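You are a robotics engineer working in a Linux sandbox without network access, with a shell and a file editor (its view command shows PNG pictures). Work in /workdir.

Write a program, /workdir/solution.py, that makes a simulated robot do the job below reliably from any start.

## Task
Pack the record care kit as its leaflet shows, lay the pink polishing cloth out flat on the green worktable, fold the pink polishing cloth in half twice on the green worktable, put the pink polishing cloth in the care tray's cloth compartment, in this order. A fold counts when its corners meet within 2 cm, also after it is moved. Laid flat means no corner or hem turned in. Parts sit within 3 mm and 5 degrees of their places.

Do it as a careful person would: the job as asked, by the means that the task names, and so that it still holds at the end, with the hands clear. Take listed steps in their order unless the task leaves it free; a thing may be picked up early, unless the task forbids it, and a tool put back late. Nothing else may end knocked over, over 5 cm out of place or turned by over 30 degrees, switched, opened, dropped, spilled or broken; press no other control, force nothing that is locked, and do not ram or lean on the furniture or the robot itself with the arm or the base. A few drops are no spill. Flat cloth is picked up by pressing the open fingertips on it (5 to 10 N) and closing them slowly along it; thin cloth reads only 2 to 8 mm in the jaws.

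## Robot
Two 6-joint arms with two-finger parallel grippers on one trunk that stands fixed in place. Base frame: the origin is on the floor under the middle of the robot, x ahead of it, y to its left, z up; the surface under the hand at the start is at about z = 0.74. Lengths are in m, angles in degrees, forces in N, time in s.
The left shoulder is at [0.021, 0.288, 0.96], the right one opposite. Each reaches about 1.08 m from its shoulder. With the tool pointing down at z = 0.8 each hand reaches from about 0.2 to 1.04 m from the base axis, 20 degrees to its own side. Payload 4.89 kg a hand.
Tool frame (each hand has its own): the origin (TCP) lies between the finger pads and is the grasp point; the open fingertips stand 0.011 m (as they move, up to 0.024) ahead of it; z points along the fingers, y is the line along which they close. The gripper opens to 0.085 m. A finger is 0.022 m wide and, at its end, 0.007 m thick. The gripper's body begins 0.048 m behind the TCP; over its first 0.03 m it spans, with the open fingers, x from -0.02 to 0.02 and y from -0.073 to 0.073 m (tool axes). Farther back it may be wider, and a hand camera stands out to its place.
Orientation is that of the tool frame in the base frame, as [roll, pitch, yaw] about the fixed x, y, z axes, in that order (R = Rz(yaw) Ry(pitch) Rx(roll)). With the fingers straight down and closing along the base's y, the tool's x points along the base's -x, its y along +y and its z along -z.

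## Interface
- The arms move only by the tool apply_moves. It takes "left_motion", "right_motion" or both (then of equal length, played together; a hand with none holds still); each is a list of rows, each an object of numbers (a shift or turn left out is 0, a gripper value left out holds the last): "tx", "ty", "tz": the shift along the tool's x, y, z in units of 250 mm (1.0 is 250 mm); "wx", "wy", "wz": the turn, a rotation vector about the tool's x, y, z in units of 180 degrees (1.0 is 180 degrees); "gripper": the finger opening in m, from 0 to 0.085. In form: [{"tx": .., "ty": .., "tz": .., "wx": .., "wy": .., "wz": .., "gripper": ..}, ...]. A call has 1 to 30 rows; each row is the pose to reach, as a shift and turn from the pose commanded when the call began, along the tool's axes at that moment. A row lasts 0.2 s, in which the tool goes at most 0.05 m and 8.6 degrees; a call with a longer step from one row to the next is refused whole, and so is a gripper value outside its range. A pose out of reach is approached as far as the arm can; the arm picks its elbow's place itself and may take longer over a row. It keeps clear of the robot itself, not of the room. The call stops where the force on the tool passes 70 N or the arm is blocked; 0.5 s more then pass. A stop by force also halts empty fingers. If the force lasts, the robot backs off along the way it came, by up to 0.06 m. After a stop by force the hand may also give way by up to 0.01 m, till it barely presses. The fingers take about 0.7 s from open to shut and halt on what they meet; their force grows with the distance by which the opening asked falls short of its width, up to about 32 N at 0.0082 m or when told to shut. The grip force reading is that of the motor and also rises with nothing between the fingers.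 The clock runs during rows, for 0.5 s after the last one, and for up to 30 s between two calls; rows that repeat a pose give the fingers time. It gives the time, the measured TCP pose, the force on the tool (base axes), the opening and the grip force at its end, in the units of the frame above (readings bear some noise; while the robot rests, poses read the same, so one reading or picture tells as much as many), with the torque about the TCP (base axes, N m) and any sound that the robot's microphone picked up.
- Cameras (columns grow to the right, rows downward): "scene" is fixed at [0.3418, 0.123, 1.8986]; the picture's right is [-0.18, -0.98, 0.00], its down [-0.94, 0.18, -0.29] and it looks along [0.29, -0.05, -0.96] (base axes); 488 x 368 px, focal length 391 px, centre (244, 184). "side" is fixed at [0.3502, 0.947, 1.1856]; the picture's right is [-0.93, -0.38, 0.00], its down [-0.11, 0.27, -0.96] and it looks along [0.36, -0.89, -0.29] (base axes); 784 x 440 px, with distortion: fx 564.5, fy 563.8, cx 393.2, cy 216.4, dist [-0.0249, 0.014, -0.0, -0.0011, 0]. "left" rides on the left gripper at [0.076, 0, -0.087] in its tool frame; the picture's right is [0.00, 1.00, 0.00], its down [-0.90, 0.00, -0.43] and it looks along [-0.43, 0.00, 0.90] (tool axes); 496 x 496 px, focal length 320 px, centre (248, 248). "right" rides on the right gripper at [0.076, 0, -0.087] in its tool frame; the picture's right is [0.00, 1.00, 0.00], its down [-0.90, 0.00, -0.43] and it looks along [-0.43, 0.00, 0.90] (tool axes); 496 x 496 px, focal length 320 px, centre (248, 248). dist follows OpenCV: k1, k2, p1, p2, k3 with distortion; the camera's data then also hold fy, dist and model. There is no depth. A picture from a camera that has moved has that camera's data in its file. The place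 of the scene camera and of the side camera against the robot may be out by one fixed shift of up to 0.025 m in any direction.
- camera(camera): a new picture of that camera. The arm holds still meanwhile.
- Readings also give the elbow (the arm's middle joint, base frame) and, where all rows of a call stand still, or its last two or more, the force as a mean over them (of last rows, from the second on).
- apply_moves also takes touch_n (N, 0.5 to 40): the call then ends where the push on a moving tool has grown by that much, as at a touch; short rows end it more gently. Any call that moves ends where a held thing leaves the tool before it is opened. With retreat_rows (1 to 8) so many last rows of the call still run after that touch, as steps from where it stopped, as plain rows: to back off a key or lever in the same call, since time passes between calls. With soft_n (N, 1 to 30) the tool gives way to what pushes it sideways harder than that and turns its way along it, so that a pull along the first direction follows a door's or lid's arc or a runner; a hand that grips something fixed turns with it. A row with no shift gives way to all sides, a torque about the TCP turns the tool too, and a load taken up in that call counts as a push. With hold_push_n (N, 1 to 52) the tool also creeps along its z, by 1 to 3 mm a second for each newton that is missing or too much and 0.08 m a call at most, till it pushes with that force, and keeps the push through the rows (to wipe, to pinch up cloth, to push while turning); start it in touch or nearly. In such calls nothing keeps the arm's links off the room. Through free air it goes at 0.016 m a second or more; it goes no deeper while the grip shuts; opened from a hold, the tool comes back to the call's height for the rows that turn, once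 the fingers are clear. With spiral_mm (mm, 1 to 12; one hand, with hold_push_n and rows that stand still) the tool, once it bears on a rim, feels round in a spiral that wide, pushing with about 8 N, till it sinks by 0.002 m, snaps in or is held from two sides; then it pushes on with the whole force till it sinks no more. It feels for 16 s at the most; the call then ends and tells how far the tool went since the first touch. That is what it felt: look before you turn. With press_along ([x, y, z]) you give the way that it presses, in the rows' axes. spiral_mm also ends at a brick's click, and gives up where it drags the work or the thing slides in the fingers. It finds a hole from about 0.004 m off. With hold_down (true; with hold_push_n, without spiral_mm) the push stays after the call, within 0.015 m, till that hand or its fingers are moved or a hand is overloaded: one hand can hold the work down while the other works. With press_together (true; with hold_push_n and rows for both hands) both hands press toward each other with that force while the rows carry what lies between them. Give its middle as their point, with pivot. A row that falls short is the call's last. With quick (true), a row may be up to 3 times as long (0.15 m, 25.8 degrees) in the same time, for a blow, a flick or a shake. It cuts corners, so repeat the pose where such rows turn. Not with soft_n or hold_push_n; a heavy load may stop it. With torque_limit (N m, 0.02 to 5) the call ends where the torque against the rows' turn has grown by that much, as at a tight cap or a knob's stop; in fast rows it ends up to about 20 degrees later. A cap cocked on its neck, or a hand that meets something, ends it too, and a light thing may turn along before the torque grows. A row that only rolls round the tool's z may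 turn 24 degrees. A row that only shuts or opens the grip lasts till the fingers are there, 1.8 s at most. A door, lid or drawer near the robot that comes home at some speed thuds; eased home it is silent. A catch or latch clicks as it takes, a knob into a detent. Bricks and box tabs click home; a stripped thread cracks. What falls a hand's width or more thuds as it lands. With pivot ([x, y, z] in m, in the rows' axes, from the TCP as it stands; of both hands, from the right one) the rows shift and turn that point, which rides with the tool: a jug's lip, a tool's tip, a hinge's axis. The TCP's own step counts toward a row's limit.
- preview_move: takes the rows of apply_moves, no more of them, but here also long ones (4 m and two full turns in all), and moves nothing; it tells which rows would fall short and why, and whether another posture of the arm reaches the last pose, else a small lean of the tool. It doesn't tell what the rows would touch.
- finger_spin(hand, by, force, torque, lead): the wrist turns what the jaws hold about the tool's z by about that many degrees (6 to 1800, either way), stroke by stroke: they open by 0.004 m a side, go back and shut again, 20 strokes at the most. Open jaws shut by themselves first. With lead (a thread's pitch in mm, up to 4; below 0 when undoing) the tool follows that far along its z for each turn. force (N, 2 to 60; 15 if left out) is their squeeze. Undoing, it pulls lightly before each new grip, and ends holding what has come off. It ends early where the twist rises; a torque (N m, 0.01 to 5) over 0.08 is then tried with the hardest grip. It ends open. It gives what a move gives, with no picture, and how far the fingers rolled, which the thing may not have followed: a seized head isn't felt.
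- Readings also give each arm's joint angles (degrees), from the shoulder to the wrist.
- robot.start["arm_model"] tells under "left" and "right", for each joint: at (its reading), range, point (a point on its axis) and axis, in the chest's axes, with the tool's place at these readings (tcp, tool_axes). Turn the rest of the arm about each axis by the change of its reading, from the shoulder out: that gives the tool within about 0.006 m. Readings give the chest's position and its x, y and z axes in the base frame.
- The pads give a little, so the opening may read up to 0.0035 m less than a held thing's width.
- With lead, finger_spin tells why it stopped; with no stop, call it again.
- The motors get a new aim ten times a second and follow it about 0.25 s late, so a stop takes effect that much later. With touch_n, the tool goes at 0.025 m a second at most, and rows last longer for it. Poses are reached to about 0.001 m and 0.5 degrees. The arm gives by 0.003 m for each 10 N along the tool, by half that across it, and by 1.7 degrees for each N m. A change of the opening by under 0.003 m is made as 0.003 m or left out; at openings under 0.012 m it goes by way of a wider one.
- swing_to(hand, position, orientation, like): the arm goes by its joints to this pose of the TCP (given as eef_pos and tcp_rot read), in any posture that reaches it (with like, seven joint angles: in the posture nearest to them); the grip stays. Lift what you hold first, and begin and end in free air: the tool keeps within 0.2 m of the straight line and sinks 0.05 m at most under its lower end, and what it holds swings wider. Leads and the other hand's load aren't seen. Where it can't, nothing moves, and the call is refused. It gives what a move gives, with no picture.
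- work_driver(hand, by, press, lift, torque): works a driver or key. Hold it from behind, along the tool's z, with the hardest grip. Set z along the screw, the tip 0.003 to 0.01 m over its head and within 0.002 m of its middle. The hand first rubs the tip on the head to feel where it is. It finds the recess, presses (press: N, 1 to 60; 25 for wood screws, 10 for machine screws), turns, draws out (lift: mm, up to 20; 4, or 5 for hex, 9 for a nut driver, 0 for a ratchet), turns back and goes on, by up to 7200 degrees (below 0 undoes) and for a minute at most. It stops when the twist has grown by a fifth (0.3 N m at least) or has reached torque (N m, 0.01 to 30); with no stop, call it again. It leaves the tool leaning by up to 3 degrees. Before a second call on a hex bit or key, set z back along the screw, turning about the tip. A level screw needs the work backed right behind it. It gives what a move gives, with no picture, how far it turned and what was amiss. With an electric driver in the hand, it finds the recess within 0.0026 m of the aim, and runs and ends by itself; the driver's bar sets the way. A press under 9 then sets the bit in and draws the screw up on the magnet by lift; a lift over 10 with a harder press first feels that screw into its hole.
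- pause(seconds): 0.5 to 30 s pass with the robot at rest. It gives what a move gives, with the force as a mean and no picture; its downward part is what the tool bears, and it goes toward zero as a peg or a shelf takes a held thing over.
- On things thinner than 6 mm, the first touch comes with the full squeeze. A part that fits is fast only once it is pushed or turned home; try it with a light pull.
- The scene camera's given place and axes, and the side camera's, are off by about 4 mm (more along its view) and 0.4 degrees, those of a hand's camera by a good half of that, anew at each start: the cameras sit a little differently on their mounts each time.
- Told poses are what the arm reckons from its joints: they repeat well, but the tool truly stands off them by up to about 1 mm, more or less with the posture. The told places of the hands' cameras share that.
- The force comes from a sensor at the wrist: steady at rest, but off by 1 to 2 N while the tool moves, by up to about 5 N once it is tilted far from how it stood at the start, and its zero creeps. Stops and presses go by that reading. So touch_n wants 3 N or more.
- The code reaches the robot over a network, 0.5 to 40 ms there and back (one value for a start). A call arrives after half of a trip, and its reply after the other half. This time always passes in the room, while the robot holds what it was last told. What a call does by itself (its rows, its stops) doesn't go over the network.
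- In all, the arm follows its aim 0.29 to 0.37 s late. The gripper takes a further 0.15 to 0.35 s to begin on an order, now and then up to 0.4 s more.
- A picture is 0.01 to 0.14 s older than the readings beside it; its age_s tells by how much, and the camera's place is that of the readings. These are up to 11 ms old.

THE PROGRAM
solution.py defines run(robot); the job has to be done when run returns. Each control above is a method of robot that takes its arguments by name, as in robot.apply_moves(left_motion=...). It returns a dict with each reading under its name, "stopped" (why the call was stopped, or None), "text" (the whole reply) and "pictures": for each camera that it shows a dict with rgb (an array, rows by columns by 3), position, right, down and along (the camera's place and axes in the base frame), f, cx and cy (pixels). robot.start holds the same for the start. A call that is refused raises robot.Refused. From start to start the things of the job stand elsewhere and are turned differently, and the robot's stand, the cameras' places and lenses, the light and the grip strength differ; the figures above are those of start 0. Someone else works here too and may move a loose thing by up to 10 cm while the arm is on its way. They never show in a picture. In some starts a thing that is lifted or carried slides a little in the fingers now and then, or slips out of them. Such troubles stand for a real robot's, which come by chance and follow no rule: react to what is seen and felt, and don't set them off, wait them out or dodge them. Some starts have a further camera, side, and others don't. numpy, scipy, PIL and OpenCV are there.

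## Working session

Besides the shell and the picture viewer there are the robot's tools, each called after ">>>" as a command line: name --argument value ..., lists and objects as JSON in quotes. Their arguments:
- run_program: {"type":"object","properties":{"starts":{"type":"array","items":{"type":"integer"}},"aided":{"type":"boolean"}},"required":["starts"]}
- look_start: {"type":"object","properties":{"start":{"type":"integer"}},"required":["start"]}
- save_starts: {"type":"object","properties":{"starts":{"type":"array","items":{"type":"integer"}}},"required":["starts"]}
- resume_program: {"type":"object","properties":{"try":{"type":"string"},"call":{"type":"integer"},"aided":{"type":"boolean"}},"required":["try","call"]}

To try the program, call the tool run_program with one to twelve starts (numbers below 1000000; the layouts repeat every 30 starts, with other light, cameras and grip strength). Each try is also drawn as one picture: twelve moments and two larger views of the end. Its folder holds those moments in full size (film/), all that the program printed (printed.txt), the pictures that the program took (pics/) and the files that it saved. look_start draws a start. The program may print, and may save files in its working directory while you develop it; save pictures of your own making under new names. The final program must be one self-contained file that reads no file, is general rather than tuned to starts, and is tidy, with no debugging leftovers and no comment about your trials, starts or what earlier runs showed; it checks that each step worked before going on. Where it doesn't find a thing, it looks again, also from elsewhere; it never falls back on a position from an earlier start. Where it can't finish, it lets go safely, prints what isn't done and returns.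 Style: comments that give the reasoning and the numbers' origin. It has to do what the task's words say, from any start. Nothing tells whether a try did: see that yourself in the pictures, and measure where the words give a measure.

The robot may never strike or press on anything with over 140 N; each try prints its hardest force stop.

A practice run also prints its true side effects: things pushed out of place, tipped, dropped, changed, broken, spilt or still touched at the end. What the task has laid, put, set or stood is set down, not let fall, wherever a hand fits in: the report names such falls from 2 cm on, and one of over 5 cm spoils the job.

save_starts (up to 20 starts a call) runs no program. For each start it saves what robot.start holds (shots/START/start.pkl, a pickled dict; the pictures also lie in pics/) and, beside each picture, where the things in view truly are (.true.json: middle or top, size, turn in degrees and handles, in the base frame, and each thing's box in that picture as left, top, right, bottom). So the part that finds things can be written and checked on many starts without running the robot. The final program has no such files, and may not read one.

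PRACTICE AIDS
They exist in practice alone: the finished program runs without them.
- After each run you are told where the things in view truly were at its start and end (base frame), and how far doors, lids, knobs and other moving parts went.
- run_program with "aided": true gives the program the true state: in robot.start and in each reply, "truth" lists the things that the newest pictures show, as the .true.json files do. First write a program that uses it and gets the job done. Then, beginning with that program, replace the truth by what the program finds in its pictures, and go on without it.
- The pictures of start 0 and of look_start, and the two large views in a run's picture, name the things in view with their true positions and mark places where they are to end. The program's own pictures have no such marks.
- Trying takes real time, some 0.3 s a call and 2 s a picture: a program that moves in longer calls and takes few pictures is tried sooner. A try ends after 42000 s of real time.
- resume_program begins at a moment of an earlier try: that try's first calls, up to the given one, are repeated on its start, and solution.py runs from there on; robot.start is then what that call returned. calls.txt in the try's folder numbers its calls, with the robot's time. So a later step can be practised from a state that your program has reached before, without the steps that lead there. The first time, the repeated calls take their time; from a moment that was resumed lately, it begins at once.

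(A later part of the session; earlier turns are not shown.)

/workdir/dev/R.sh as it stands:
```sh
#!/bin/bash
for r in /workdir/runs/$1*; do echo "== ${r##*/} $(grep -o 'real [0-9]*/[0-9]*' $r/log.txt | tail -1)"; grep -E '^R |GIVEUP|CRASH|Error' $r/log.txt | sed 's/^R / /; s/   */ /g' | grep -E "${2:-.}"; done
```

>>> run_program --starts '[421,451,883,913,94,124,96,126,110,140,123,351]' --aided true

```text
start 421: the program ran to its end; ended at 242 s after 175 calls; force stops 0; side effects: none; picture: runs/068_start421/film.png
truly, at the start (base frame, m): record care tray middle [0.677, -0.2, 0.761], turned -90.0 degrees; blue cleaner bottle middle [0.556, 0.121, 0.788], turned 67.0 degrees; orange cleaner bottle middle [0.53, -0.385, 0.776], turned -93.0 degrees; yellow stylus brush middle [0.53, -0.082, 0.774], turned -90.0 degrees; silver record weight middle [0.446, -0.027, 0.768], turned 152.0 degrees; black stylus scale middle [0.465, -0.365, 0.76], turned -84.0 degrees; walnut record brush middle [0.461, -0.23, 0.765], turned -104.0 degrees; green bubble level middle [0.478, -0.118, 0.76], turned -64.0 degrees; brass spindle adapter middle [0.53, -0.31, 0.765], turned -88.0 degrees; red stylus box middle [0.53, -0.148, 0.762], turned -85.0 degrees; purple stylus gel pot middle [0.533, -0.232, 0.762], turned -95.0 degrees; pink polishing cloth middle [0.75, 0.341, 0.758], its own corners [[0.761, 0.466, 0.76], [0.75, 0.364, 0.741], [0.83, 0.269, 0.741], [0.659, 0.336, 0.741]], 32% lying open; green worktable top [0.72, -0.18, 0.74], turned -90.0 degrees; care tray's cloth compartment top [0.677, -0.079, 0.755], turned -90.0 degrees; beige work board middle [0.605, -0.2, 0.744], turned -90.0 degrees
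truly, at the end (base frame, m): record care tray middle [0.677, -0.2, 0.761], turned -90.0 degrees; blue cleaner bottle middle [0.735, -0.255, 0.802], turned 82.0 degrees; orange cleaner bottle middle [0.53, -0.385, 0.776], turned -93.0 degrees; yellow stylus brush middle [0.53, -0.082, 0.774], turned -90.0 degrees; silver record weight middle [0.674, -0.265, 0.774], turned 145.0 degrees; black stylus scale middle [0.465, -0.365, 0.76], turned -84.0 degrees; walnut record brush middle [0.461, -0.23, 0.765], turned -104.0 degrees; green bubble level middle [0.478, -0.118, 0.76], turned -64.0 degrees; brass spindle adapter middle [0.53, -0.31, 0.765], turned -88.0 degrees; red stylus box middle [0.53, -0.148, 0.762], turned -85.0 degrees; purple stylus gel pot middle [0.533, -0.232, 0.762], turned -95.0 degrees; pink polishing cloth middle [0.68, -0.068, 0.76], its own corners [[0.589, -0.049, 0.77], [0.647, 0.007, 0.782], [0.648, 0.007, 0.778], [0.637, -0.004, 0.757]], 32% lying open; green worktable top [0.72, -0.18, 0.74], turned -90.0 degrees; care tray's cloth compartment top [0.677, -0.079, 0.755], turned -90.0 degrees; beige work board middle [0.605, -0.2, 0.744], turned -90.0 degrees

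start 451: the program ran to its end; ended at 266 s after 189 calls; force stops 0; side effects: none; picture: runs/068_start451/film.png
truly, at the start (base frame, m): record care tray middle [0.677, -0.2, 0.761], turned -90.0 degrees; blue cleaner bottle middle [0.556, 0.121, 0.788], turned 67.0 degrees; orange cleaner bottle middle [0.53, -0.385, 0.776], turned -93.0 degrees; yellow stylus brush middle [0.53, -0.082, 0.774], turned -90.0 degrees; silver record weight middle [0.446, -0.027, 0.768], turned 152.0 degrees; black stylus scale middle [0.465, -0.365, 0.76], turned -84.0 degrees; walnut record brush middle [0.461, -0.23, 0.765], turned -104.0 degrees; green bubble level middle [0.478, -0.118, 0.76], turned -64.0 degrees; brass spindle adapter middle [0.53, -0.31, 0.765], turned -88.0 degrees; red stylus box middle [0.53, -0.148, 0.762], turned -85.0 degrees; purple stylus gel pot middle [0.533, -0.232, 0.762], turned -95.0 degrees; pink polishing cloth middle [0.75, 0.341, 0.758], its own corners [[0.761, 0.466, 0.76], [0.75, 0.364, 0.741], [0.83, 0.269, 0.741], [0.659, 0.336, 0.741]], 32% lying open; green worktable top [0.72, -0.18, 0.74], turned -90.0 degrees; care tray's cloth compartment top [0.677, -0.079, 0.755], turned -90.0 degrees; beige work board middle [0.605, -0.2, 0.744], turned -90.0 degrees
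truly, at the end (base frame, m): record care tray middle [0.677, -0.2, 0.761], turned -90.0 degrees; blue cleaner bottle middle [0.736, -0.255, 0.802], turned 85.0 degrees; orange cleaner bottle middle [0.53, -0.385, 0.776], turned -93.0 degrees; yellow stylus brush middle [0.53, -0.082, 0.774], turned -90.0 degrees; silver record weight middle [0.675, -0.265, 0.774], turned 151.0 degrees; black stylus scale middle [0.465, -0.365, 0.76], turned -84.0 degrees; walnut record brush middle [0.461, -0.23, 0.765], turned -104.0 degrees; green bubble level middle [0.478, -0.118, 0.76], turned -64.0 degrees; brass spindle adapter middle [0.53, -0.31, 0.765], turned -88.0 degrees; red stylus box middle [0.53, -0.148, 0.762], turned -85.0 degrees; purple stylus gel pot middle [0.533, -0.232, 0.762], turned -95.0 degrees; pink polishing cloth middle [0.678, -0.065, 0.76], its own corners [[0.589, -0.041, 0.773], [0.645, 0.01, 0.784], [0.643, 0.009, 0.78], [0.632, 0.0, 0.756]], 31% lying open; green worktable top [0.72, -0.18, 0.74], turned -90.0 degrees; care tray's cloth compartment top [0.677, -0.079, 0.755], turned -90.0 degrees; beige work board middle [0.605, -0.2, 0.744], turned -90.0 degrees

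start 883: the program ran to its end; ended at 232 s after 166 calls; force stops 0; side effects: none; picture: runs/068_start883/film.png
truly, at the start (base frame, m): record care tray middle [0.627, -0.25, 0.761], turned -90.0 degrees; blue cleaner bottle middle [0.515, 0.021, 0.788], turned 137.0 degrees; orange cleaner bottle middle [0.491, -0.442, 0.776], turned -176.0 degrees; yellow stylus brush middle [0.48, -0.132, 0.774], turned -90.0 degrees; silver record weight middle [0.389, -0.107, 0.768], turned 170.0 degrees; black stylus scale middle [0.408, -0.485, 0.756], turned 180.0 degrees; walnut record brush middle [0.415, -0.29, 0.765], turned -94.0 degrees; green bubble level middle [0.392, -0.18, 0.76], turned 19.0 degrees; brass spindle adapter middle [0.48, -0.36, 0.765], turned -88.0 degrees; red stylus box middle [0.493, -0.195, 0.762], turned -111.0 degrees; purple stylus gel pot middle [0.487, -0.292, 0.762], turned 122.0 degrees; pink polishing cloth middle [0.679, 0.285, 0.757], its own corners [[0.685, 0.403, 0.741], [0.703, 0.303, 0.741], [0.764, 0.22, 0.741], [0.58, 0.271, 0.741]], 33% lying open; green worktable top [0.67, -0.23, 0.74], turned -90.0 degrees; care tray's cloth compartment top [0.627, -0.129, 0.755], turned -90.0 degrees; beige work board middle [0.555, -0.25, 0.744], turned -90.0 degrees
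truly, at the end (base frame, m): record care tray middle [0.627, -0.25, 0.761], turned -90.0 degrees; blue cleaner bottle middle [0.686, -0.305, 0.802], turned 150.0 degrees; orange cleaner bottle middle [0.491, -0.442, 0.776], turned -176.0 degrees; yellow stylus brush middle [0.48, -0.132, 0.774], turned -90.0 degrees; silver record weight middle [0.624, -0.315, 0.774], turned 165.0 degrees; black stylus scale middle [0.408, -0.485, 0.756], turned 180.0 degrees; walnut record brush middle [0.415, -0.29, 0.765], turned -94.0 degrees; green bubble level middle [0.392, -0.18, 0.76], turned 19.0 degrees; brass spindle adapter middle [0.48, -0.36, 0.765], turned -88.0 degrees; red stylus box middle [0.493, -0.195, 0.762], turned -111.0 degrees; purple stylus gel pot middle [0.487, -0.292, 0.762], turned 122.0 degrees; pink polishing cloth middle [0.626, -0.121, 0.759], its own corners [[0.563, -0.062, 0.762], [0.569, -0.061, 0.76], [0.566, -0.059, 0.758], [0.567, -0.064, 0.756]], 28% lying open; green worktable top [0.67, -0.23, 0.74], turned -90.0 degrees; care tray's cloth compartment top [0.627, -0.129, 0.755], turned -90.0 degrees; beige work board middle [0.555, -0.25, 0.744], turned -90.0 degrees

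start 913: the program ran to its end; ended at 214 s after 166 calls; force stops 0; side effects: none; picture: runs/068_start913/film.png
truly, at the start (base frame, m): record care tray middle [0.627, -0.25, 0.761], turned -90.0 degrees; blue cleaner bottle middle [0.515, 0.021, 0.788], turned 137.0 degrees; orange cleaner bottle middle [0.491, -0.442, 0.776], turned -176.0 degrees; yellow stylus brush middle [0.48, -0.132, 0.774], turned -90.0 degrees; silver record weight middle [0.389, -0.107, 0.768], turned 170.0 degrees; black stylus scale middle [0.408, -0.485, 0.756], turned 180.0 degrees; walnut record brush middle [0.415, -0.29, 0.765], turned -94.0 degrees; green bubble level middle [0.392, -0.18, 0.76], turned 19.0 degrees; brass spindle adapter middle [0.48, -0.36, 0.765], turned -88.0 degrees; red stylus box middle [0.493, -0.195, 0.762], turned -111.0 degrees; purple stylus gel pot middle [0.487, -0.292, 0.762], turned 122.0 degrees; pink polishing cloth middle [0.679, 0.285, 0.757], its own corners [[0.685, 0.403, 0.741], [0.703, 0.303, 0.741], [0.764, 0.22, 0.741], [0.58, 0.271, 0.741]], 33% lying open; green worktable top [0.67, -0.23, 0.74], turned -90.0 degrees; care tray's cloth compartment top [0.627, -0.129, 0.755], turned -90.0 degrees; beige work board middle [0.555, -0.25, 0.744], turned -90.0 degrees
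truly, at the end (base frame, m): record care tray middle [0.627, -0.25, 0.761], turned -90.0 degrees; blue cleaner bottle middle [0.684, -0.305, 0.802], turned 150.0 degrees; orange cleaner bottle middle [0.491, -0.442, 0.776], turned -176.0 degrees; yellow stylus brush middle [0.48, -0.132, 0.774], turned -90.0 degrees; silver record weight middle [0.625, -0.315, 0.774], turned 175.0 degrees; black stylus scale middle [0.408, -0.485, 0.756], turned 180.0 degrees; walnut record brush middle [0.415, -0.29, 0.765], turned -94.0 degrees; green bubble level middle [0.392, -0.18, 0.76], turned 19.0 degrees; brass spindle adapter middle [0.48, -0.36, 0.765], turned -88.0 degrees; red stylus box middle [0.493, -0.195, 0.762], turned -111.0 degrees; purple stylus gel pot middle [0.487, -0.292, 0.762], turned 122.0 degrees; pink polishing cloth middle [0.623, -0.125, 0.759], its own corners [[0.539, -0.09, 0.765], [0.565, -0.065, 0.763], [0.573, -0.057, 0.756], [0.569, -0.068, 0.756]], 30% lying open; green worktable top [0.67, -0.23, 0.74], turned -90.0 degrees; care tray's cloth compartment top [0.627, -0.129, 0.755], turned -90.0 degrees; beige work board middle [0.555, -0.25, 0.744], turned -90.0 degrees

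start 94: the program ran to its end; ended at 255 s after 184 calls; force stops 0; side effects: none; picture: runs/068_start94/film.png
truly, at the start (base frame, m): record care tray middle [0.577, -0.1, 0.761], turned -90.0 degrees; blue cleaner bottle middle [0.485, 0.237, 0.788], turned -55.0 degrees; orange cleaner bottle middle [0.413, -0.261, 0.776], turned 101.0 degrees; yellow stylus brush middle [0.451, 0.046, 0.774], turned -112.0 degrees; silver record weight middle [0.374, 0.078, 0.768], turned -70.0 degrees; black stylus scale middle [0.377, -0.341, 0.756], turned 30.0 degrees; walnut record brush middle [0.365, -0.14, 0.765], turned -94.0 degrees; green bubble level middle [0.363, 0.001, 0.76], turned 169.0 degrees; brass spindle adapter middle [0.43, -0.21, 0.765], turned -88.0 degrees; red stylus box middle [0.436, 0.002, 0.762], turned -5.0 degrees; purple stylus gel pot middle [0.433, -0.132, 0.762], turned -95.0 degrees; pink polishing cloth middle [0.644, 0.416, 0.759], its own corners [[0.619, 0.539, 0.753], [0.625, 0.436, 0.741], [0.741, 0.332, 0.741], [0.545, 0.4, 0.741]], 36% lying open; green worktable top [0.62, -0.08, 0.74], turned -90.0 degrees; care tray's cloth compartment top [0.577, 0.021, 0.755], turned -90.0 degrees; beige work board middle [0.505, -0.1, 0.744], turned -90.0 degrees; box leaflet middle [0.995, -0.53, 0.975], turned -90.0 degrees
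truly, at the end (base frame, m): record care tray middle [0.577, -0.1, 0.761], turned -90.0 degrees; blue cleaner bottle middle [0.634, -0.155, 0.802], turned -42.0 degrees; orange cleaner bottle middle [0.413, -0.261, 0.776], turned 101.0 degrees; yellow stylus brush middle [0.451, 0.046, 0.774], turned -112.0 degrees; silver record weight middle [0.574, -0.165, 0.774], turned -65.0 degrees; black stylus scale middle [0.377, -0.341, 0.756], turned 30.0 degrees; walnut record brush middle [0.365, -0.14, 0.765], turned -94.0 degrees; green bubble level middle [0.363, 0.001, 0.76], turned 169.0 degrees; brass spindle adapter middle [0.43, -0.21, 0.765], turned -88.0 degrees; red stylus box middle [0.436, 0.002, 0.762], turned -5.0 degrees; purple stylus gel pot middle [0.433, -0.132, 0.762], turned -95.0 degrees; pink polishing cloth middle [0.574, 0.03, 0.759], its own corners [[0.515, 0.092, 0.766], [0.517, 0.091, 0.761], [0.513, 0.091, 0.757], [0.514, 0.084, 0.756]], 26% lying open; green worktable top [0.62, -0.08, 0.74], turned -90.0 degrees; care tray's cloth compartment top [0.577, 0.021, 0.755], turned -90.0 degrees; beige work board middle [0.505, -0.1, 0.744], turned -90.0 degrees

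start 124: the program ran to its end; ended at 232 s after 167 calls; force stops 0; side effects: none; picture: runs/068_start124/film.png
truly, at the start (base frame, m): record care tray middle [0.577, -0.1, 0.761], turned -90.0 degrees; blue cleaner bottle middle [0.485, 0.237, 0.788], turned -55.0 degrees; orange cleaner bottle middle [0.413, -0.261, 0.776], turned 101.0 degrees; yellow stylus brush middle [0.451, 0.046, 0.774], turned -112.0 degrees; silver record weight middle [0.374, 0.078, 0.768], turned -70.0 degrees; black stylus scale middle [0.377, -0.341, 0.756], turned 30.0 degrees; walnut record brush middle [0.365, -0.14, 0.765], turned -94.0 degrees; green bubble level middle [0.363, 0.001, 0.76], turned 169.0 degrees; brass spindle adapter middle [0.43, -0.21, 0.765], turned -88.0 degrees; red stylus box middle [0.436, 0.002, 0.762], turned -5.0 degrees; purple stylus gel pot middle [0.433, -0.132, 0.762], turned -95.0 degrees; pink polishing cloth middle [0.644, 0.416, 0.759], its own corners [[0.619, 0.539, 0.753], [0.625, 0.436, 0.741], [0.741, 0.332, 0.741], [0.545, 0.4, 0.741]], 36% lying open; green worktable top [0.62, -0.08, 0.74], turned -90.0 degrees; care tray's cloth compartment top [0.577, 0.021, 0.755], turned -90.0 degrees; care kit leaflet middle [0.995, 0.37, 0.975], turned -90.0 degrees; beige work board middle [0.505, -0.1, 0.744], turned -90.0 degrees
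truly, at the end (base frame, m): record care tray middle [0.577, -0.1, 0.761], turned -90.0 degrees; blue cleaner bottle middle [0.634, -0.155, 0.802], turned -39.0 degrees; orange cleaner bottle middle [0.413, -0.261, 0.776], turned 101.0 degrees; yellow stylus brush middle [0.451, 0.046, 0.774], turned -112.0 degrees; silver record weight middle [0.575, -0.165, 0.774], turned -70.0 degrees; black stylus scale middle [0.377, -0.341, 0.756], turned 30.0 degrees; green bubble level middle [0.363, 0.001, 0.76], turned 169.0 degrees; brass spindle adapter middle [0.43, -0.21, 0.765], turned -88.0 degrees; red stylus box middle [0.436, 0.002, 0.762], turned -5.0 degrees; purple stylus gel pot middle [0.433, -0.132, 0.762], turned -95.0 degrees; pink polishing cloth middle [0.551, 0.268, 0.745], its own corners [[0.599, 0.349, 0.746], [0.612, 0.329, 0.743], [0.617, 0.315, 0.741], [0.596, 0.327, 0.741]], 29% lying open; green worktable top [0.62, -0.08, 0.74], turned -90.0 degrees; care tray's cloth compartment top [0.577, 0.021, 0.755], turned -90.0 degrees; beige work board middle [0.505, -0.1, 0.744], turned -90.0 degrees

start 96: the program ran to its end; ended at 280 s after 196 calls; force stops 0; side effects: none; picture: runs/068_start96/film.png
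truly, at the start (base frame, m): record care tray middle [0.527, -0.2, 0.761], turned -90.0 degrees; blue cleaner bottle middle [0.425, 0.087, 0.788], turned -117.0 degrees; orange cleaner bottle middle [0.399, -0.375, 0.776], turned 25.0 degrees; yellow stylus brush middle [0.393, -0.072, 0.774], turned 57.0 degrees; silver record weight middle [0.288, -0.02, 0.768], turned -77.0 degrees; black stylus scale middle [0.307, -0.431, 0.758], turned 145.0 degrees; walnut record brush middle [0.315, -0.24, 0.765], turned -94.0 degrees; green bubble level middle [0.319, -0.142, 0.76], turned -110.0 degrees; brass spindle adapter middle [0.38, -0.31, 0.765], turned -88.0 degrees; red stylus box middle [0.38, -0.148, 0.762], turned -85.0 degrees; purple stylus gel pot middle [0.383, -0.232, 0.762], turned -95.0 degrees; pink polishing cloth middle [0.646, 0.368, 0.757], its own corners [[0.667, 0.485, 0.741], [0.661, 0.384, 0.741], [0.722, 0.296, 0.741], [0.547, 0.36, 0.741]], 33% lying open; green worktable top [0.57, -0.18, 0.74], turned -90.0 degrees; care tray's cloth compartment top [0.527, -0.079, 0.755], turned -90.0 degrees; care kit leaflet middle [0.95, 0.257, 0.975], turned -91.0 degrees; beige work board middle [0.455, -0.2, 0.744], turned -90.0 degrees
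truly, at the end (base frame, m): record care tray middle [0.527, -0.2, 0.761], turned -90.0 degrees; blue cleaner bottle middle [0.585, -0.255, 0.802], turned -102.0 degrees; orange cleaner bottle middle [0.399, -0.375, 0.776], turned 25.0 degrees; yellow stylus brush middle [0.393, -0.072, 0.774], turned 57.0 degrees; silver record weight middle [0.526, -0.265, 0.774], turned -71.0 degrees; black stylus scale middle [0.307, -0.431, 0.758], turned 145.0 degrees; walnut record brush middle [0.315, -0.24, 0.765], turned -94.0 degrees; green bubble level middle [0.319, -0.142, 0.76], turned -110.0 degrees; brass spindle adapter middle [0.38, -0.31, 0.765], turned -88.0 degrees; red stylus box middle [0.38, -0.148, 0.762], turned -85.0 degrees; purple stylus gel pot middle [0.383, -0.232, 0.762], turned -95.0 degrees; pink polishing cloth middle [0.522, -0.071, 0.759], its own corners [[0.455, -0.012, 0.76], [0.455, -0.013, 0.758], [0.474, -0.006, 0.758], [0.463, -0.019, 0.756]], 26% lying open; green worktable top [0.57, -0.18, 0.74], turned -90.0 degrees; care tray's cloth compartment top [0.527, -0.079, 0.755], turned -90.0 degrees; beige work board middle [0.455, -0.2, 0.744], turned -90.0 degrees

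start 126: the program ran to its end; ended at 340 s after 239 calls; force stops 0; side effects: none; picture: runs/068_start126/film.png
truly, at the start (base frame, m): record care tray middle [0.527, -0.2, 0.761], turned -90.0 degrees; blue cleaner bottle middle [0.425, 0.088, 0.788], turned -117.0 degrees; orange cleaner bottle middle [0.399, -0.375, 0.776], turned 25.0 degrees; yellow stylus brush middle [0.393, -0.072, 0.774], turned 57.0 degrees; silver record weight middle [0.288, -0.02, 0.768], turned -77.0 degrees; black stylus scale middle [0.308, -0.431, 0.758], turned 145.0 degrees; walnut record brush middle [0.315, -0.24, 0.765], turned -94.0 degrees; green bubble level middle [0.319, -0.142, 0.76], turned -110.0 degrees; brass spindle adapter middle [0.38, -0.31, 0.765], turned -88.0 degrees; red stylus box middle [0.38, -0.148, 0.762], turned -85.0 degrees; purple stylus gel pot middle [0.383, -0.232, 0.762], turned -95.0 degrees; pink polishing cloth middle [0.646, 0.368, 0.757], its own corners [[0.666, 0.485, 0.741], [0.661, 0.384, 0.741], [0.722, 0.297, 0.741], [0.547, 0.36, 0.741]], 33% lying open; green worktable top [0.57, -0.18, 0.74], turned -90.0 degrees; care tray's cloth compartment top [0.527, -0.079, 0.755], turned -90.0 degrees; care kit leaflet middle [0.95, 0.257, 0.975], turned -91.0 degrees; beige work board middle [0.455, -0.2, 0.744], turned -90.0 degrees
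truly, at the end (base frame, m): record care tray middle [0.527, -0.2, 0.761], turned -90.0 degrees; blue cleaner bottle middle [0.585, -0.254, 0.802], turned -104.0 degrees; orange cleaner bottle middle [0.399, -0.375, 0.776], turned 25.0 degrees; yellow stylus brush middle [0.393, -0.072, 0.774], turned 57.0 degrees; silver record weight middle [0.525, -0.265, 0.774], turned -75.0 degrees; black stylus scale middle [0.308, -0.431, 0.758], turned 145.0 degrees; walnut record brush middle [0.315, -0.24, 0.765], turned -94.0 degrees; green bubble level middle [0.319, -0.142, 0.76], turned -110.0 degrees; brass spindle adapter middle [0.38, -0.31, 0.765], turned -88.0 degrees; red stylus box middle [0.38, -0.148, 0.762], turned -85.0 degrees; purple stylus gel pot middle [0.383, -0.232, 0.762], turned -95.0 degrees; pink polishing cloth middle [0.527, -0.069, 0.759], its own corners [[0.47, -0.011, 0.756], [0.473, -0.002, 0.76], [0.471, -0.001, 0.757], [0.473, -0.003, 0.756]], 26% lying open; green worktable top [0.57, -0.18, 0.74], turned -90.0 degrees; care tray's cloth compartment top [0.527, -0.079, 0.755], turned -90.0 degrees; beige work board middle [0.455, -0.2, 0.744], turned -90.0 degrees

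start 110: the program ran to its end; ended at 274 s after 186 calls; force stops 0; side effects: none; picture: runs/068_start110/film.png
truly, at the start (base frame, m): record care tray middle [0.725, -0.209, 0.761], turned -91.0 degrees; blue cleaner bottle middle [0.6, 0.126, 0.788], turned 55.0 degrees; orange cleaner bottle middle [0.575, -0.392, 0.776], turned -94.0 degrees; yellow stylus brush middle [0.579, -0.089, 0.774], turned -91.0 degrees; silver record weight middle [0.489, -0.014, 0.768], turned -150.0 degrees; black stylus scale middle [0.51, -0.371, 0.76], turned -85.0 degrees; walnut record brush middle [0.512, -0.246, 0.765], turned -95.0 degrees; green bubble level middle [0.541, -0.084, 0.76], turned 0.0 degrees; brass spindle adapter middle [0.572, -0.33, 0.765], turned 54.0 degrees; red stylus box middle [0.578, -0.155, 0.762], turned -86.0 degrees; purple stylus gel pot middle [0.58, -0.239, 0.762], turned -96.0 degrees; pink polishing cloth middle [0.768, 0.384, 0.759], its own corners [[0.81, 0.499, 0.742], [0.799, 0.394, 0.741], [0.84, 0.309, 0.741], [0.671, 0.383, 0.741]], 31% lying open; green worktable top [0.77, -0.18, 0.74], turned -90.0 degrees; care tray's cloth compartment top [0.726, -0.088, 0.755], turned -91.0 degrees; beige work board middle [0.653, -0.208, 0.744], turned -91.0 degrees
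truly, at the end (base frame, m): record care tray middle [0.725, -0.209, 0.761], turned -91.0 degrees; blue cleaner bottle middle [0.782, -0.265, 0.802], turned 68.0 degrees; orange cleaner bottle middle [0.575, -0.392, 0.776], turned -94.0 degrees; yellow stylus brush middle [0.579, -0.089, 0.774], turned -91.0 degrees; silver record weight middle [0.721, -0.274, 0.774], turned -149.0 degrees; black stylus scale middle [0.51, -0.371, 0.76], turned -85.0 degrees; walnut record brush middle [0.512, -0.246, 0.765], turned -95.0 degrees; green bubble level middle [0.541, -0.084, 0.76], turned 0.0 degrees; brass spindle adapter middle [0.572, -0.33, 0.765], turned 54.0 degrees; red stylus box middle [0.578, -0.155, 0.762], turned -86.0 degrees; purple stylus gel pot middle [0.58, -0.239, 0.762], turned -96.0 degrees; pink polishing cloth middle [0.733, -0.071, 0.762], its own corners [[0.665, -0.022, 0.763], [0.697, 0.001, 0.78], [0.691, -0.001, 0.777], [0.677, -0.013, 0.756]], 28% lying open; green worktable top [0.77, -0.18, 0.74], turned -90.0 degrees; care tray's cloth compartment top [0.726, -0.088, 0.755], turned -91.0 degrees; beige work board middle [0.653, -0.208, 0.744], turned -91.0 degrees

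start 140: the program ran to its end; ended at 252 s after 176 calls; force stops 0; side effects: none; picture: runs/068_start140/film.png
truly, at the start (base frame, m): record care tray middle [0.725, -0.209, 0.761], turned -91.0 degrees; blue cleaner bottle middle [0.599, 0.126, 0.788], turned 55.0 degrees; orange cleaner bottle middle [0.575, -0.392, 0.776], turned -94.0 degrees; yellow stylus brush middle [0.579, -0.089, 0.774], turned -91.0 degrees; silver record weight middle [0.489, -0.014, 0.768], turned -150.0 degrees; black stylus scale middle [0.511, -0.371, 0.76], turned -85.0 degrees; walnut record brush middle [0.512, -0.246, 0.765], turned -95.0 degrees; green bubble level middle [0.541, -0.083, 0.76], turned 0.0 degrees; brass spindle adapter middle [0.572, -0.33, 0.765], turned 54.0 degrees; red stylus box middle [0.578, -0.155, 0.762], turned -86.0 degrees; purple stylus gel pot middle [0.58, -0.239, 0.762], turned -96.0 degrees; pink polishing cloth middle [0.768, 0.384, 0.759], its own corners [[0.809, 0.499, 0.742], [0.799, 0.394, 0.741], [0.84, 0.31, 0.741], [0.671, 0.383, 0.741]], 31% lying open; green worktable top [0.77, -0.18, 0.74], turned -90.0 degrees; care tray's cloth compartment top [0.726, -0.088, 0.755], turned -91.0 degrees; beige work board middle [0.653, -0.208, 0.744], turned -91.0 degrees
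truly, at the end (base frame, m): record care tray middle [0.725, -0.209, 0.761], turned -91.0 degrees; blue cleaner bottle middle [0.782, -0.264, 0.802], turned 69.0 degrees; orange cleaner bottle middle [0.575, -0.392, 0.776], turned -94.0 degrees; yellow stylus brush middle [0.579, -0.089, 0.774], turned -91.0 degrees; silver record weight middle [0.722, -0.274, 0.774], turned -157.0 degrees; black stylus scale middle [0.511, -0.371, 0.76], turned -85.0 degrees; walnut record brush middle [0.512, -0.246, 0.765], turned -95.0 degrees; green bubble level middle [0.541, -0.083, 0.76], turned 0.0 degrees; brass spindle adapter middle [0.572, -0.33, 0.765], turned 54.0 degrees; red stylus box middle [0.578, -0.155, 0.762], turned -86.0 degrees; purple stylus gel pot middle [0.58, -0.239, 0.762], turned -96.0 degrees; pink polishing cloth middle [0.72, -0.081, 0.759], its own corners [[0.639, -0.048, 0.77], [0.658, -0.022, 0.758], [0.665, -0.017, 0.756], [0.663, -0.024, 0.756]], 28% lying open; green worktable top [0.77, -0.18, 0.74], turned -90.0 degrees; care tray's cloth compartment top [0.726, -0.088, 0.755], turned -91.0 degrees; beige work board middle [0.653, -0.208, 0.744], turned -91.0 degrees

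start 123: the program ran to its end; ended at 272 s after 191 calls; force stops 0; side effects: none; picture: runs/068_start123/film.png
truly, at the start (base frame, m): record care tray middle [0.677, -0.15, 0.761], turned -90.0 degrees; blue cleaner bottle middle [0.611, 0.141, 0.788], turned 48.0 degrees; orange cleaner bottle middle [0.53, -0.335, 0.776], turned -93.0 degrees; yellow stylus brush middle [0.53, -0.068, 0.774], turned -18.0 degrees; silver record weight middle [0.502, 0.06, 0.768], turned 12.0 degrees; black stylus scale middle [0.461, -0.389, 0.757], turned 47.0 degrees; walnut record brush middle [0.465, -0.19, 0.765], turned -94.0 degrees; green bubble level middle [0.489, -0.051, 0.76], turned -180.0 degrees; brass spindle adapter middle [0.529, -0.281, 0.765], turned -137.0 degrees; red stylus box middle [0.527, -0.126, 0.762], turned 167.0 degrees; purple stylus gel pot middle [0.533, -0.182, 0.762], turned -95.0 degrees; pink polishing cloth middle [0.74, 0.424, 0.757], its own corners [[0.738, 0.53, 0.741], [0.739, 0.445, 0.741], [0.821, 0.36, 0.741], [0.644, 0.418, 0.741]], 32% lying open; green worktable top [0.72, -0.13, 0.74], turned -90.0 degrees; care tray's cloth compartment top [0.677, -0.029, 0.755], turned -90.0 degrees; beige work board middle [0.605, -0.15, 0.744], turned -90.0 degrees
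truly, at the end (base frame, m): record care tray middle [0.677, -0.15, 0.761], turned -90.0 degrees; blue cleaner bottle middle [0.735, -0.205, 0.802], turned 68.0 degrees; orange cleaner bottle middle [0.53, -0.335, 0.776], turned -93.0 degrees; yellow stylus brush middle [0.53, -0.068, 0.774], turned -18.0 degrees; silver record weight middle [0.674, -0.215, 0.774], turned 18.0 degrees; black stylus scale middle [0.461, -0.389, 0.757], turned 47.0 degrees; walnut record brush middle [0.465, -0.19, 0.765], turned -94.0 degrees; green bubble level middle [0.489, -0.051, 0.76], turned -180.0 degrees; brass spindle adapter middle [0.529, -0.281, 0.765], turned -137.0 degrees; red stylus box middle [0.527, -0.126, 0.762], turned 167.0 degrees; purple stylus gel pot middle [0.533, -0.182, 0.762], turned -95.0 degrees; pink polishing cloth middle [0.671, -0.005, 0.762], its own corners [[0.586, 0.012, 0.778], [0.63, 0.065, 0.786], [0.624, 0.065, 0.783], [0.62, 0.053, 0.766]], 30% lying open; green worktable top [0.72, -0.13, 0.74], turned -90.0 degrees; care tray's cloth compartment top [0.677, -0.029, 0.755], turned -90.0 degrees; beige work board middle [0.605, -0.15, 0.744], turned -90.0 degrees

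start 351: the program ran to its end; ended at 277 s after 206 calls; force stops 0; side effects: none; picture: runs/068_start351/film.png
truly, at the start (base frame, m): record care tray middle [0.677, -0.15, 0.761], turned -90.0 degrees; blue cleaner bottle middle [0.475, 0.14, 0.758], turned -178.0 degrees; orange cleaner bottle middle [0.53, -0.335, 0.776], turned -93.0 degrees; yellow stylus brush middle [0.523, -0.01, 0.774], turned -2.0 degrees; silver record weight middle [0.601, 0.123, 0.759], turned 86.0 degrees; black stylus scale middle [0.465, -0.315, 0.76], turned -84.0 degrees; walnut record brush middle [0.465, -0.19, 0.765], turned -94.0 degrees; green bubble level middle [0.418, -0.024, 0.756], turned -60.0 degrees; brass spindle adapter middle [0.53, -0.26, 0.765], turned -88.0 degrees; red stylus box middle [0.53, -0.098, 0.762], turned -85.0 degrees; purple stylus gel pot middle [0.539, -0.174, 0.762], turned -9.0 degrees; pink polishing cloth middle [0.772, 0.362, 0.758], its own corners [[0.782, 0.467, 0.741], [0.788, 0.376, 0.741], [0.846, 0.293, 0.741], [0.676, 0.363, 0.741]], 31% lying open; green worktable top [0.72, -0.13, 0.74], turned -90.0 degrees; care tray's cloth compartment top [0.677, -0.029, 0.755], turned -90.0 degrees; beige work board middle [0.605, -0.15, 0.744], turned -90.0 degrees
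truly, at the end (base frame, m): record care tray middle [0.677, -0.15, 0.761], turned -90.0 degrees; blue cleaner bottle middle [0.735, -0.205, 0.802], turned -155.0 degrees; orange cleaner bottle middle [0.53, -0.335, 0.776], turned -93.0 degrees; yellow stylus brush middle [0.523, -0.01, 0.774], turned -2.0 degrees; silver record weight middle [0.675, -0.215, 0.774], turned 81.0 degrees; black stylus scale middle [0.465, -0.315, 0.76], turned -84.0 degrees; walnut record brush middle [0.465, -0.19, 0.765], turned -94.0 degrees; green bubble level middle [0.418, -0.024, 0.756], turned -60.0 degrees; brass spindle adapter middle [0.53, -0.26, 0.765], turned -88.0 degrees; red stylus box middle [0.53, -0.098, 0.762], turned -85.0 degrees; purple stylus gel pot middle [0.539, -0.174, 0.762], turned -9.0 degrees; pink polishing cloth middle [0.677, -0.017, 0.76], its own corners [[0.589, 0.007, 0.763], [0.617, 0.046, 0.766], [0.637, 0.054, 0.775], [0.623, 0.042, 0.756]], 30% lying open; green worktable top [0.72, -0.13, 0.74], turned -90.0 degrees; care tray's cloth compartment top [0.677, -0.029, 0.755], turned -90.0 degrees; beige work board middle [0.605, -0.15, 0.744], turned -90.0 degrees
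```

```bash
cd /workdir && dev/R.sh 068 | cut -c1-260 | head -200
```

```text
== 068_start110 real 2/913
 strip far -7 -3 near -3 -1 z 5 1 4 5 top 12 ord 0123
 arch v22 s66 depth9 drag40 lean 10
 raised out -14 -15 -30 -30 al -14 -4 4 8 gaps 85.1 2.4
 seen 5 -1 128 | -9 -6 119 open 85 s 55
 down True
 closed None 5.3
 clamped out 1 -4 -19 -15 al -59 -37 37 47 gaps 4.9 2.4
 plumb | al 6 -43 -34 lat -5 -24 -10 dz -10 -10 -1 top 141 | err 53 
 hang | al -20 -42 -32 lat -20 -3 8 dz -22 -22 -8 top 137 | err 47 
 laid | al 17 12 -11 lat -15 -19 -7 dz -6 -6 -6 top 52 | err 29 
 left off | al 17 13 -11 lat -14 -18 -6 dz -6 -6 -6 top 52 | err 29 
 free | al 18 15 -7 lat -15 -14 -1 dz -6 -7 -7 top 34 | err 28 spans [133. 146.]
 stowed False | al 37 30 14 lat 14 14 6 dz 17 14 -7 top 42 | err 43 
== 068_start123 real 2/899
 strip far -5 -1 near -3 -1 z 3 1 3 4 top 11 ord 0123
 arch v22 s66 depth9 drag40 lean 20
 raised out -19 -18 -30 -29 al -19 -9 6 6 gaps 84.8 3.2
 seen 13 3 129 | -2 -1 118 open 85 s 56
 down True
 closed None 4.0
 clamped out -12 -17 -12 -8 al -57 -39 36 46 gaps 4.0 3.2
 plumb | al 5 -42 -38 lat -16 -12 1 dz -8 -8 1 top 141 | err 48 
 hang | al -34 -42 -37 lat -17 -8 3 dz -17 -17 -4 top 137 | err 46 
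 laid | al 15 9 -9 lat -14 -7 -1 dz -5 -5 -5 top 54 | err 28 
 left off | al 15 9 -9 lat -13 -6 -1 dz -5 -5 -5 top 55 | err 28 
 free | al 14 9 -8 lat -14 -7 -0 dz -5 -5 -5 top 23 | err 26 spans [131. 144.]
 stowed False | al 55 50 43 lat 41 42 32 dz 8 5 -12 top 46 | err 69 
== 068_start124 real 3/801
 strip far -8 -3 near -8 -1 z 8 2 1 2 top 12 ord 0123
 arch v22 s52 depth9 drag40 lean 20
 raised out -10 -8 -36 -35 al -16 -16 7 8 gaps 85.2 2.8
 seen 10 3 128 | -6 -1 115 open 72 s 52
 down True
 closed None 4.4
 clamped out -3 -4 -27 -23 al -54 -50 37 44 gaps 4.0 2.8
 plumb | al -11 -40 -24 lat -24 -43 -26 dz -13 -16 0 top 142 | err 60 
 hang | al -12 -41 -29 lat -22 -37 -20 dz -19 -27 -8 top 139 | err 62 
 laid | al 10 14 -4 lat -21 -37 -22 dz -2 -5 -5 top 51 | err 40 
 left off | al 11 15 -5 lat -20 -36 -20 dz -3 -5 -5 top 51 | err 39 
 free | al 8 9 -8 lat -23 -37 -21 dz -3 -5 -5 top 30 | err 39 spans [139. 147.]
== 068_start126 real 1/1143
 strip far -1 0 near -0 -1 z 3 1 1 3 top 6 ord 1230
 arch v10 s52 depth2 drag40 lean 10
 raised out -17 -17 -18 -19 al -10 -8 8 7 gaps 84.8 3.1
 seen 2 -0 130 | -8 -0 121 open 80 s 52
 down True
 closed None 4.8
 clamped out -4 -3 0 -1 al -51 -49 53 53 gaps 3.9 3.1
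 plumb | al -8 -15 -19 lat 0 -1 -0 dz -3 -3 0 top 141 | err 19 
 hang | al -6 -11 -17 lat 2 -2 -4 dz -4 -9 -9 top 138 | err 19 
 laid | al 1 -0 -9 lat 2 -4 -1 dz -2 -3 -3 top 50 | err 10 
 left off | al 1 -0 -9 lat 2 -4 -1 dz -2 -3 -3 top 50 | err 10 
 free | al 2 1 -7 lat 0 -2 2 dz -2 -3 -3 top 15 | err 9 spans [130. 133.]
 stowed True | al -2 -0 -5 lat 1 -1 -8 dz -3 -4 -4 top 30 | err 10 
== 068_start140 real 2/875
 strip far -8 -3 near -2 -1 z 3 1 2 4 top 14 ord 0123
 arch v10 s66 depth2 drag90 lean 20
 raised out -12 -10 -17 -17 al -13 -12 13 15 gaps 85.3 3.6
 seen 2 -2 131 | -10 -1 117 open 85 s 60
 down True
 closed None 4.3
 clamped out -1 -2 -5 -5 al -54 -48 48 52 gaps 3.6 3.6
 plumb | al -24 -52 -47 lat -7 -18 -5 dz -2 -5 1 top 142 | err 55 
 hang | al -12 -51 -40 lat -2 -12 1 dz -3 -17 -10 top 137 | err 55 
 laid | al 0 9 -10 lat -7 -17 -6 dz -1 -2 -2 top 58 | err 22 
 left off | al 0 9 -10 lat -7 -17 -6 dz -2 -3 -3 top 58 | err 22 
 free | al 1 10 -7 lat -8 -17 -4 dz -2 -3 -3 top 27 | err 22 spans [135. 142.]
 stowed False | al 25 33 29 lat 20 24 17 dz -12 -14 -14 top 36 | err 43 
== 068_start351 real 1/875
 strip far -3 -3 near -1 -2 z 2 1 5 7 top 11 ord 0123
 arch v10 s66 depth9 drag40 lean 10
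 raised out -16 -13 -20 -19 al -11 -11 6 7 gaps 85.3 3.2
 seen 10 -0 128 | 1 -1 119 open 85 s 55
 down True
 closed None 12.5
 clamped out -4 -2 -3 -3 al -50 -48 44 48 gaps 12.0 3.2
 plumb | al -2 -34 -31 lat 1 -11 3 dz -1 -3 4 top 140 | err 36 
 hang | al -0 -35 -30 lat 3 -7 8 dz -2 -11 0 top 137 | err 37 
 laid | al -1 16 -3 lat -2 -23 -7 dz -2 -2 -2 top 52 | err 28 
 left off | al -1 17 -2 lat -3 -22 -8 dz -1 -1 -1 top 52 | err 28 
 free | al -1 14 -3 lat -2 -21 -5 dz -1 -2 -2 top 19 | err 26 spans [138. 145.]
 stowed False | al 37 58 42 lat 31 33 25 dz 3 12 -7 top 39 | err 68 
== 068_start421 real 2/884
 strip far -3 -3 near -1 -2 z 3 1 1 2 top 14 ord 0123
 arch v10 s66 depth9 drag40 lean 20
 raised out -14 -10 -16 -16 al -14 -12 10 12 gaps 85.1 3.0
 seen 11 -2 127 | 0 -4 115 open 85 s 58
 down True
 closed None 4.6
 clamped out -6 -7 -2 -2 al -50 -41 47 53 gaps 4.6 3.0
 plumb | al 12 -34 -27 lat -16 -16 -4 dz -4 -4 1 top 141 | err 46 
 hang | al -2 -46 -34 lat -16 -12 0 dz -16 -16 -6 top 137 | err 50 
 laid | al 13 -4 -6 lat -19 -19 -10 dz 6 -14 -8 top 55 | err 26 
 left off | al 15 15 -5 lat -18 -22 -10 dz 5 0 1 top 55 | err 27 
 free | al 15 14 -3 lat -19 -21 -8 dz 5 -1 0 top 29 | err 26 spans [136. 146.]
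 stowed False | al 70 71 57 lat 40 40 32 dz 12 8 -13 top 42 | err 82 
== 068_start451 real 1/935
 strip far -2 -3 near -0 -1 z 3 1 2 4 top 14 ord 0123
 arch v10 s66 depth9 drag40 lean 20
 raised out -13 -12 -16 -15 al -13 -10 9 11 gaps 85.2 3.2
 seen 7 3 131 | -3 1 120 open 85 s 58
 down True
 closed None 6.8
 clamped out 0 -1 -3 -3 al -53 -45 44 49 gaps 4.1 3.2
 plumb | al 11 -37 -34 lat -21 -14 -2 dz -6 -4 0 top 141 | err 49 
 hang | al -17 -38 -27 lat -13 -8 2 dz -16 -15 -5 top 136 | err 42 
 laid | al 14 -9 -8 lat -20 -17 -9 dz 6 -15 -6 top 55 | err 31 
 left off | al 17 13 -5 lat -19 -21 -10 dz 2 -1 -1 top 55 | err 25 
 free | al 16 14 -2 lat -21 -20 -8 dz 4 -1 -1 top 28 | err 27 spans [139. 148.]
 stowed False | al 67 65 52 lat 35 35 29 dz 11 7 -17 top 44 | err 77 
== 068_start883 real 2/838
 strip far -13 -4 near -7 -2 z 4 2 1 2 top 12 ord 0123
 arch v22 s52 depth2 drag90 lean 20
 raised out -15 -13 -32 -30 al -12 -6 6 6 gaps 85.0 3.1
 seen 4 -1 130 | -8 -4 121 open 79 s 52
 down True
 closed None 10.1
 clamped out -5 -4 -8 -7 al -46 -36 42 48 gaps 3.9 3.1
 plumb | al -10 -32 -25 lat 2 2 15 dz 0 0 10 top 141 | err 33 
 hang | al -12 -30 -27 lat 1 7 16 dz -2 -9 6 top 138 | err 32 
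 laid | al 1 1 -18 lat -3 -0 6 dz -2 -5 -4 top 50 | err 21 
 left off | al 1 1 -18 lat -3 -0 6 dz -2 -5 -4 top 50 | err 21 
 free | al 1 2 -16 lat -4 0 7 dz -1 -5 -4 top 19 | err 20 spans [134. 134.]
 stowed True | al 6 4 3 lat -1 2 -3 dz -2 -4 -6 top 32 | err 7 
== 068_start913 real 1/733
 strip far -11 -3 near -5 -2 z 4 2 1 2 top 11 ord 0123
 arch v22 s66 depth9 drag40 lean 10
 raised out -16 -14 -33 -31 al -9 -7 5 5 gaps 85.3 3.6
 seen 8 1 133 | -1 -2 125 open 85 s 53
 down True
 closed None 4.8
 clamped out -5 -5 -9 -7 al -52 -48 45 52 gaps 4.1 3.6
 plumb | al -18 -54 -49 lat -1 -14 -2 dz -1 -11 1 top 141 | err 57 
 hang | al -32 -50 -51 lat 0 -6 1 dz -10 -25 -10 top 137 | err 57 
 laid | al -3 9 -8 lat -5 -15 -8 dz -2 -5 -5 top 51 | err 18 
 left off | al -3 8 -9 lat -5 -14 -8 dz -2 -5 -5 top 51 | err 18 
 free | al -1 10 -6 lat -5 -14 -7 dz -2 -5 -5 top 23 | err 18 spans [138. 140.]
 stowed False | al 31 41 35 lat 18 23 14 dz -2 -9 -9 top 37 | err 48 
== 068_start94 real 2/892
 strip far -8 -3 near -5 0 z 7 3 1 3 top 12 ord 0123
 arch v10 s66 depth9 drag90 lean 20
 raised out -13 -11 -15 -14 al -16 -15 13 13 gaps 85.2 3.6
 seen 6 2 130 | -4 0 116 open 85 s 60
 down True
 closed None 9.3
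 clamped out -4 -4 -4 -6 al -55 -51 55 58 gaps 4.5 3.6
 plumb | al -13 -37 -35 lat -1 2 3 dz -1 -5 3 top 141 | err 37 
 hang | al -8 -18 -21 lat -2 1 1 dz -4 -13 -4 top 137 | err 22 
 laid | al 1 2 -8 lat -8 -1 -1 dz -6 -10 -11 top 58 | err 13 
 left off | al 1 2 -8 lat -7 -1 -1 dz -6 -9 -10 top 58 | err 13 
 free | al 1 3 -6 lat -7 -1 0 dz -4 -8 -9 top 20 | err 11 spans [131. 136.]
 stowed True | al 2 -2 -3 lat -1 -0 -8 dz -5 -9 -10 top 30 | err 13 
== 068_start96 real 1/934
 strip far -7 1 near -3 -3 z 2 1 1 4 top 13 ord 0123
 arch v10 s66 depth2 drag90 lean 20
 raised out -15 -14 -20 -19 al -14 -10 10 11 gaps 85.3 3.6
 seen 2 2 129 | -9 0 117 open 85 s 58
 down True
 closed None 7.1
 clamped out -5 -5 -4 -1 al -54 -47 44 53 gaps 4.1 3.6
 plumb | al -2 -36 -27 lat 1 -21 0 dz -2 -3 4 top 142 | err 42 
 hang | al -1 -39 -27 lat 1 -13 1 dz -2 -13 -3 top 137 | err 43 
 laid | al -1 10 -10 lat -1 -24 -7 dz -2 -4 -4 top 57 | err 26 
 left off | al -1 9 -10 lat -1 -24 -7 dz -2 -4 -4 top 57 | err 26 
 free | al 1 10 -7 lat 1 -22 -3 dz -2 -4 -4 top 20 | err 25 spans [135. 143.]
 stowed True | al -0 20 6 lat -1 1 -9 dz -2 -2 -4 top 34 | err 20 
```

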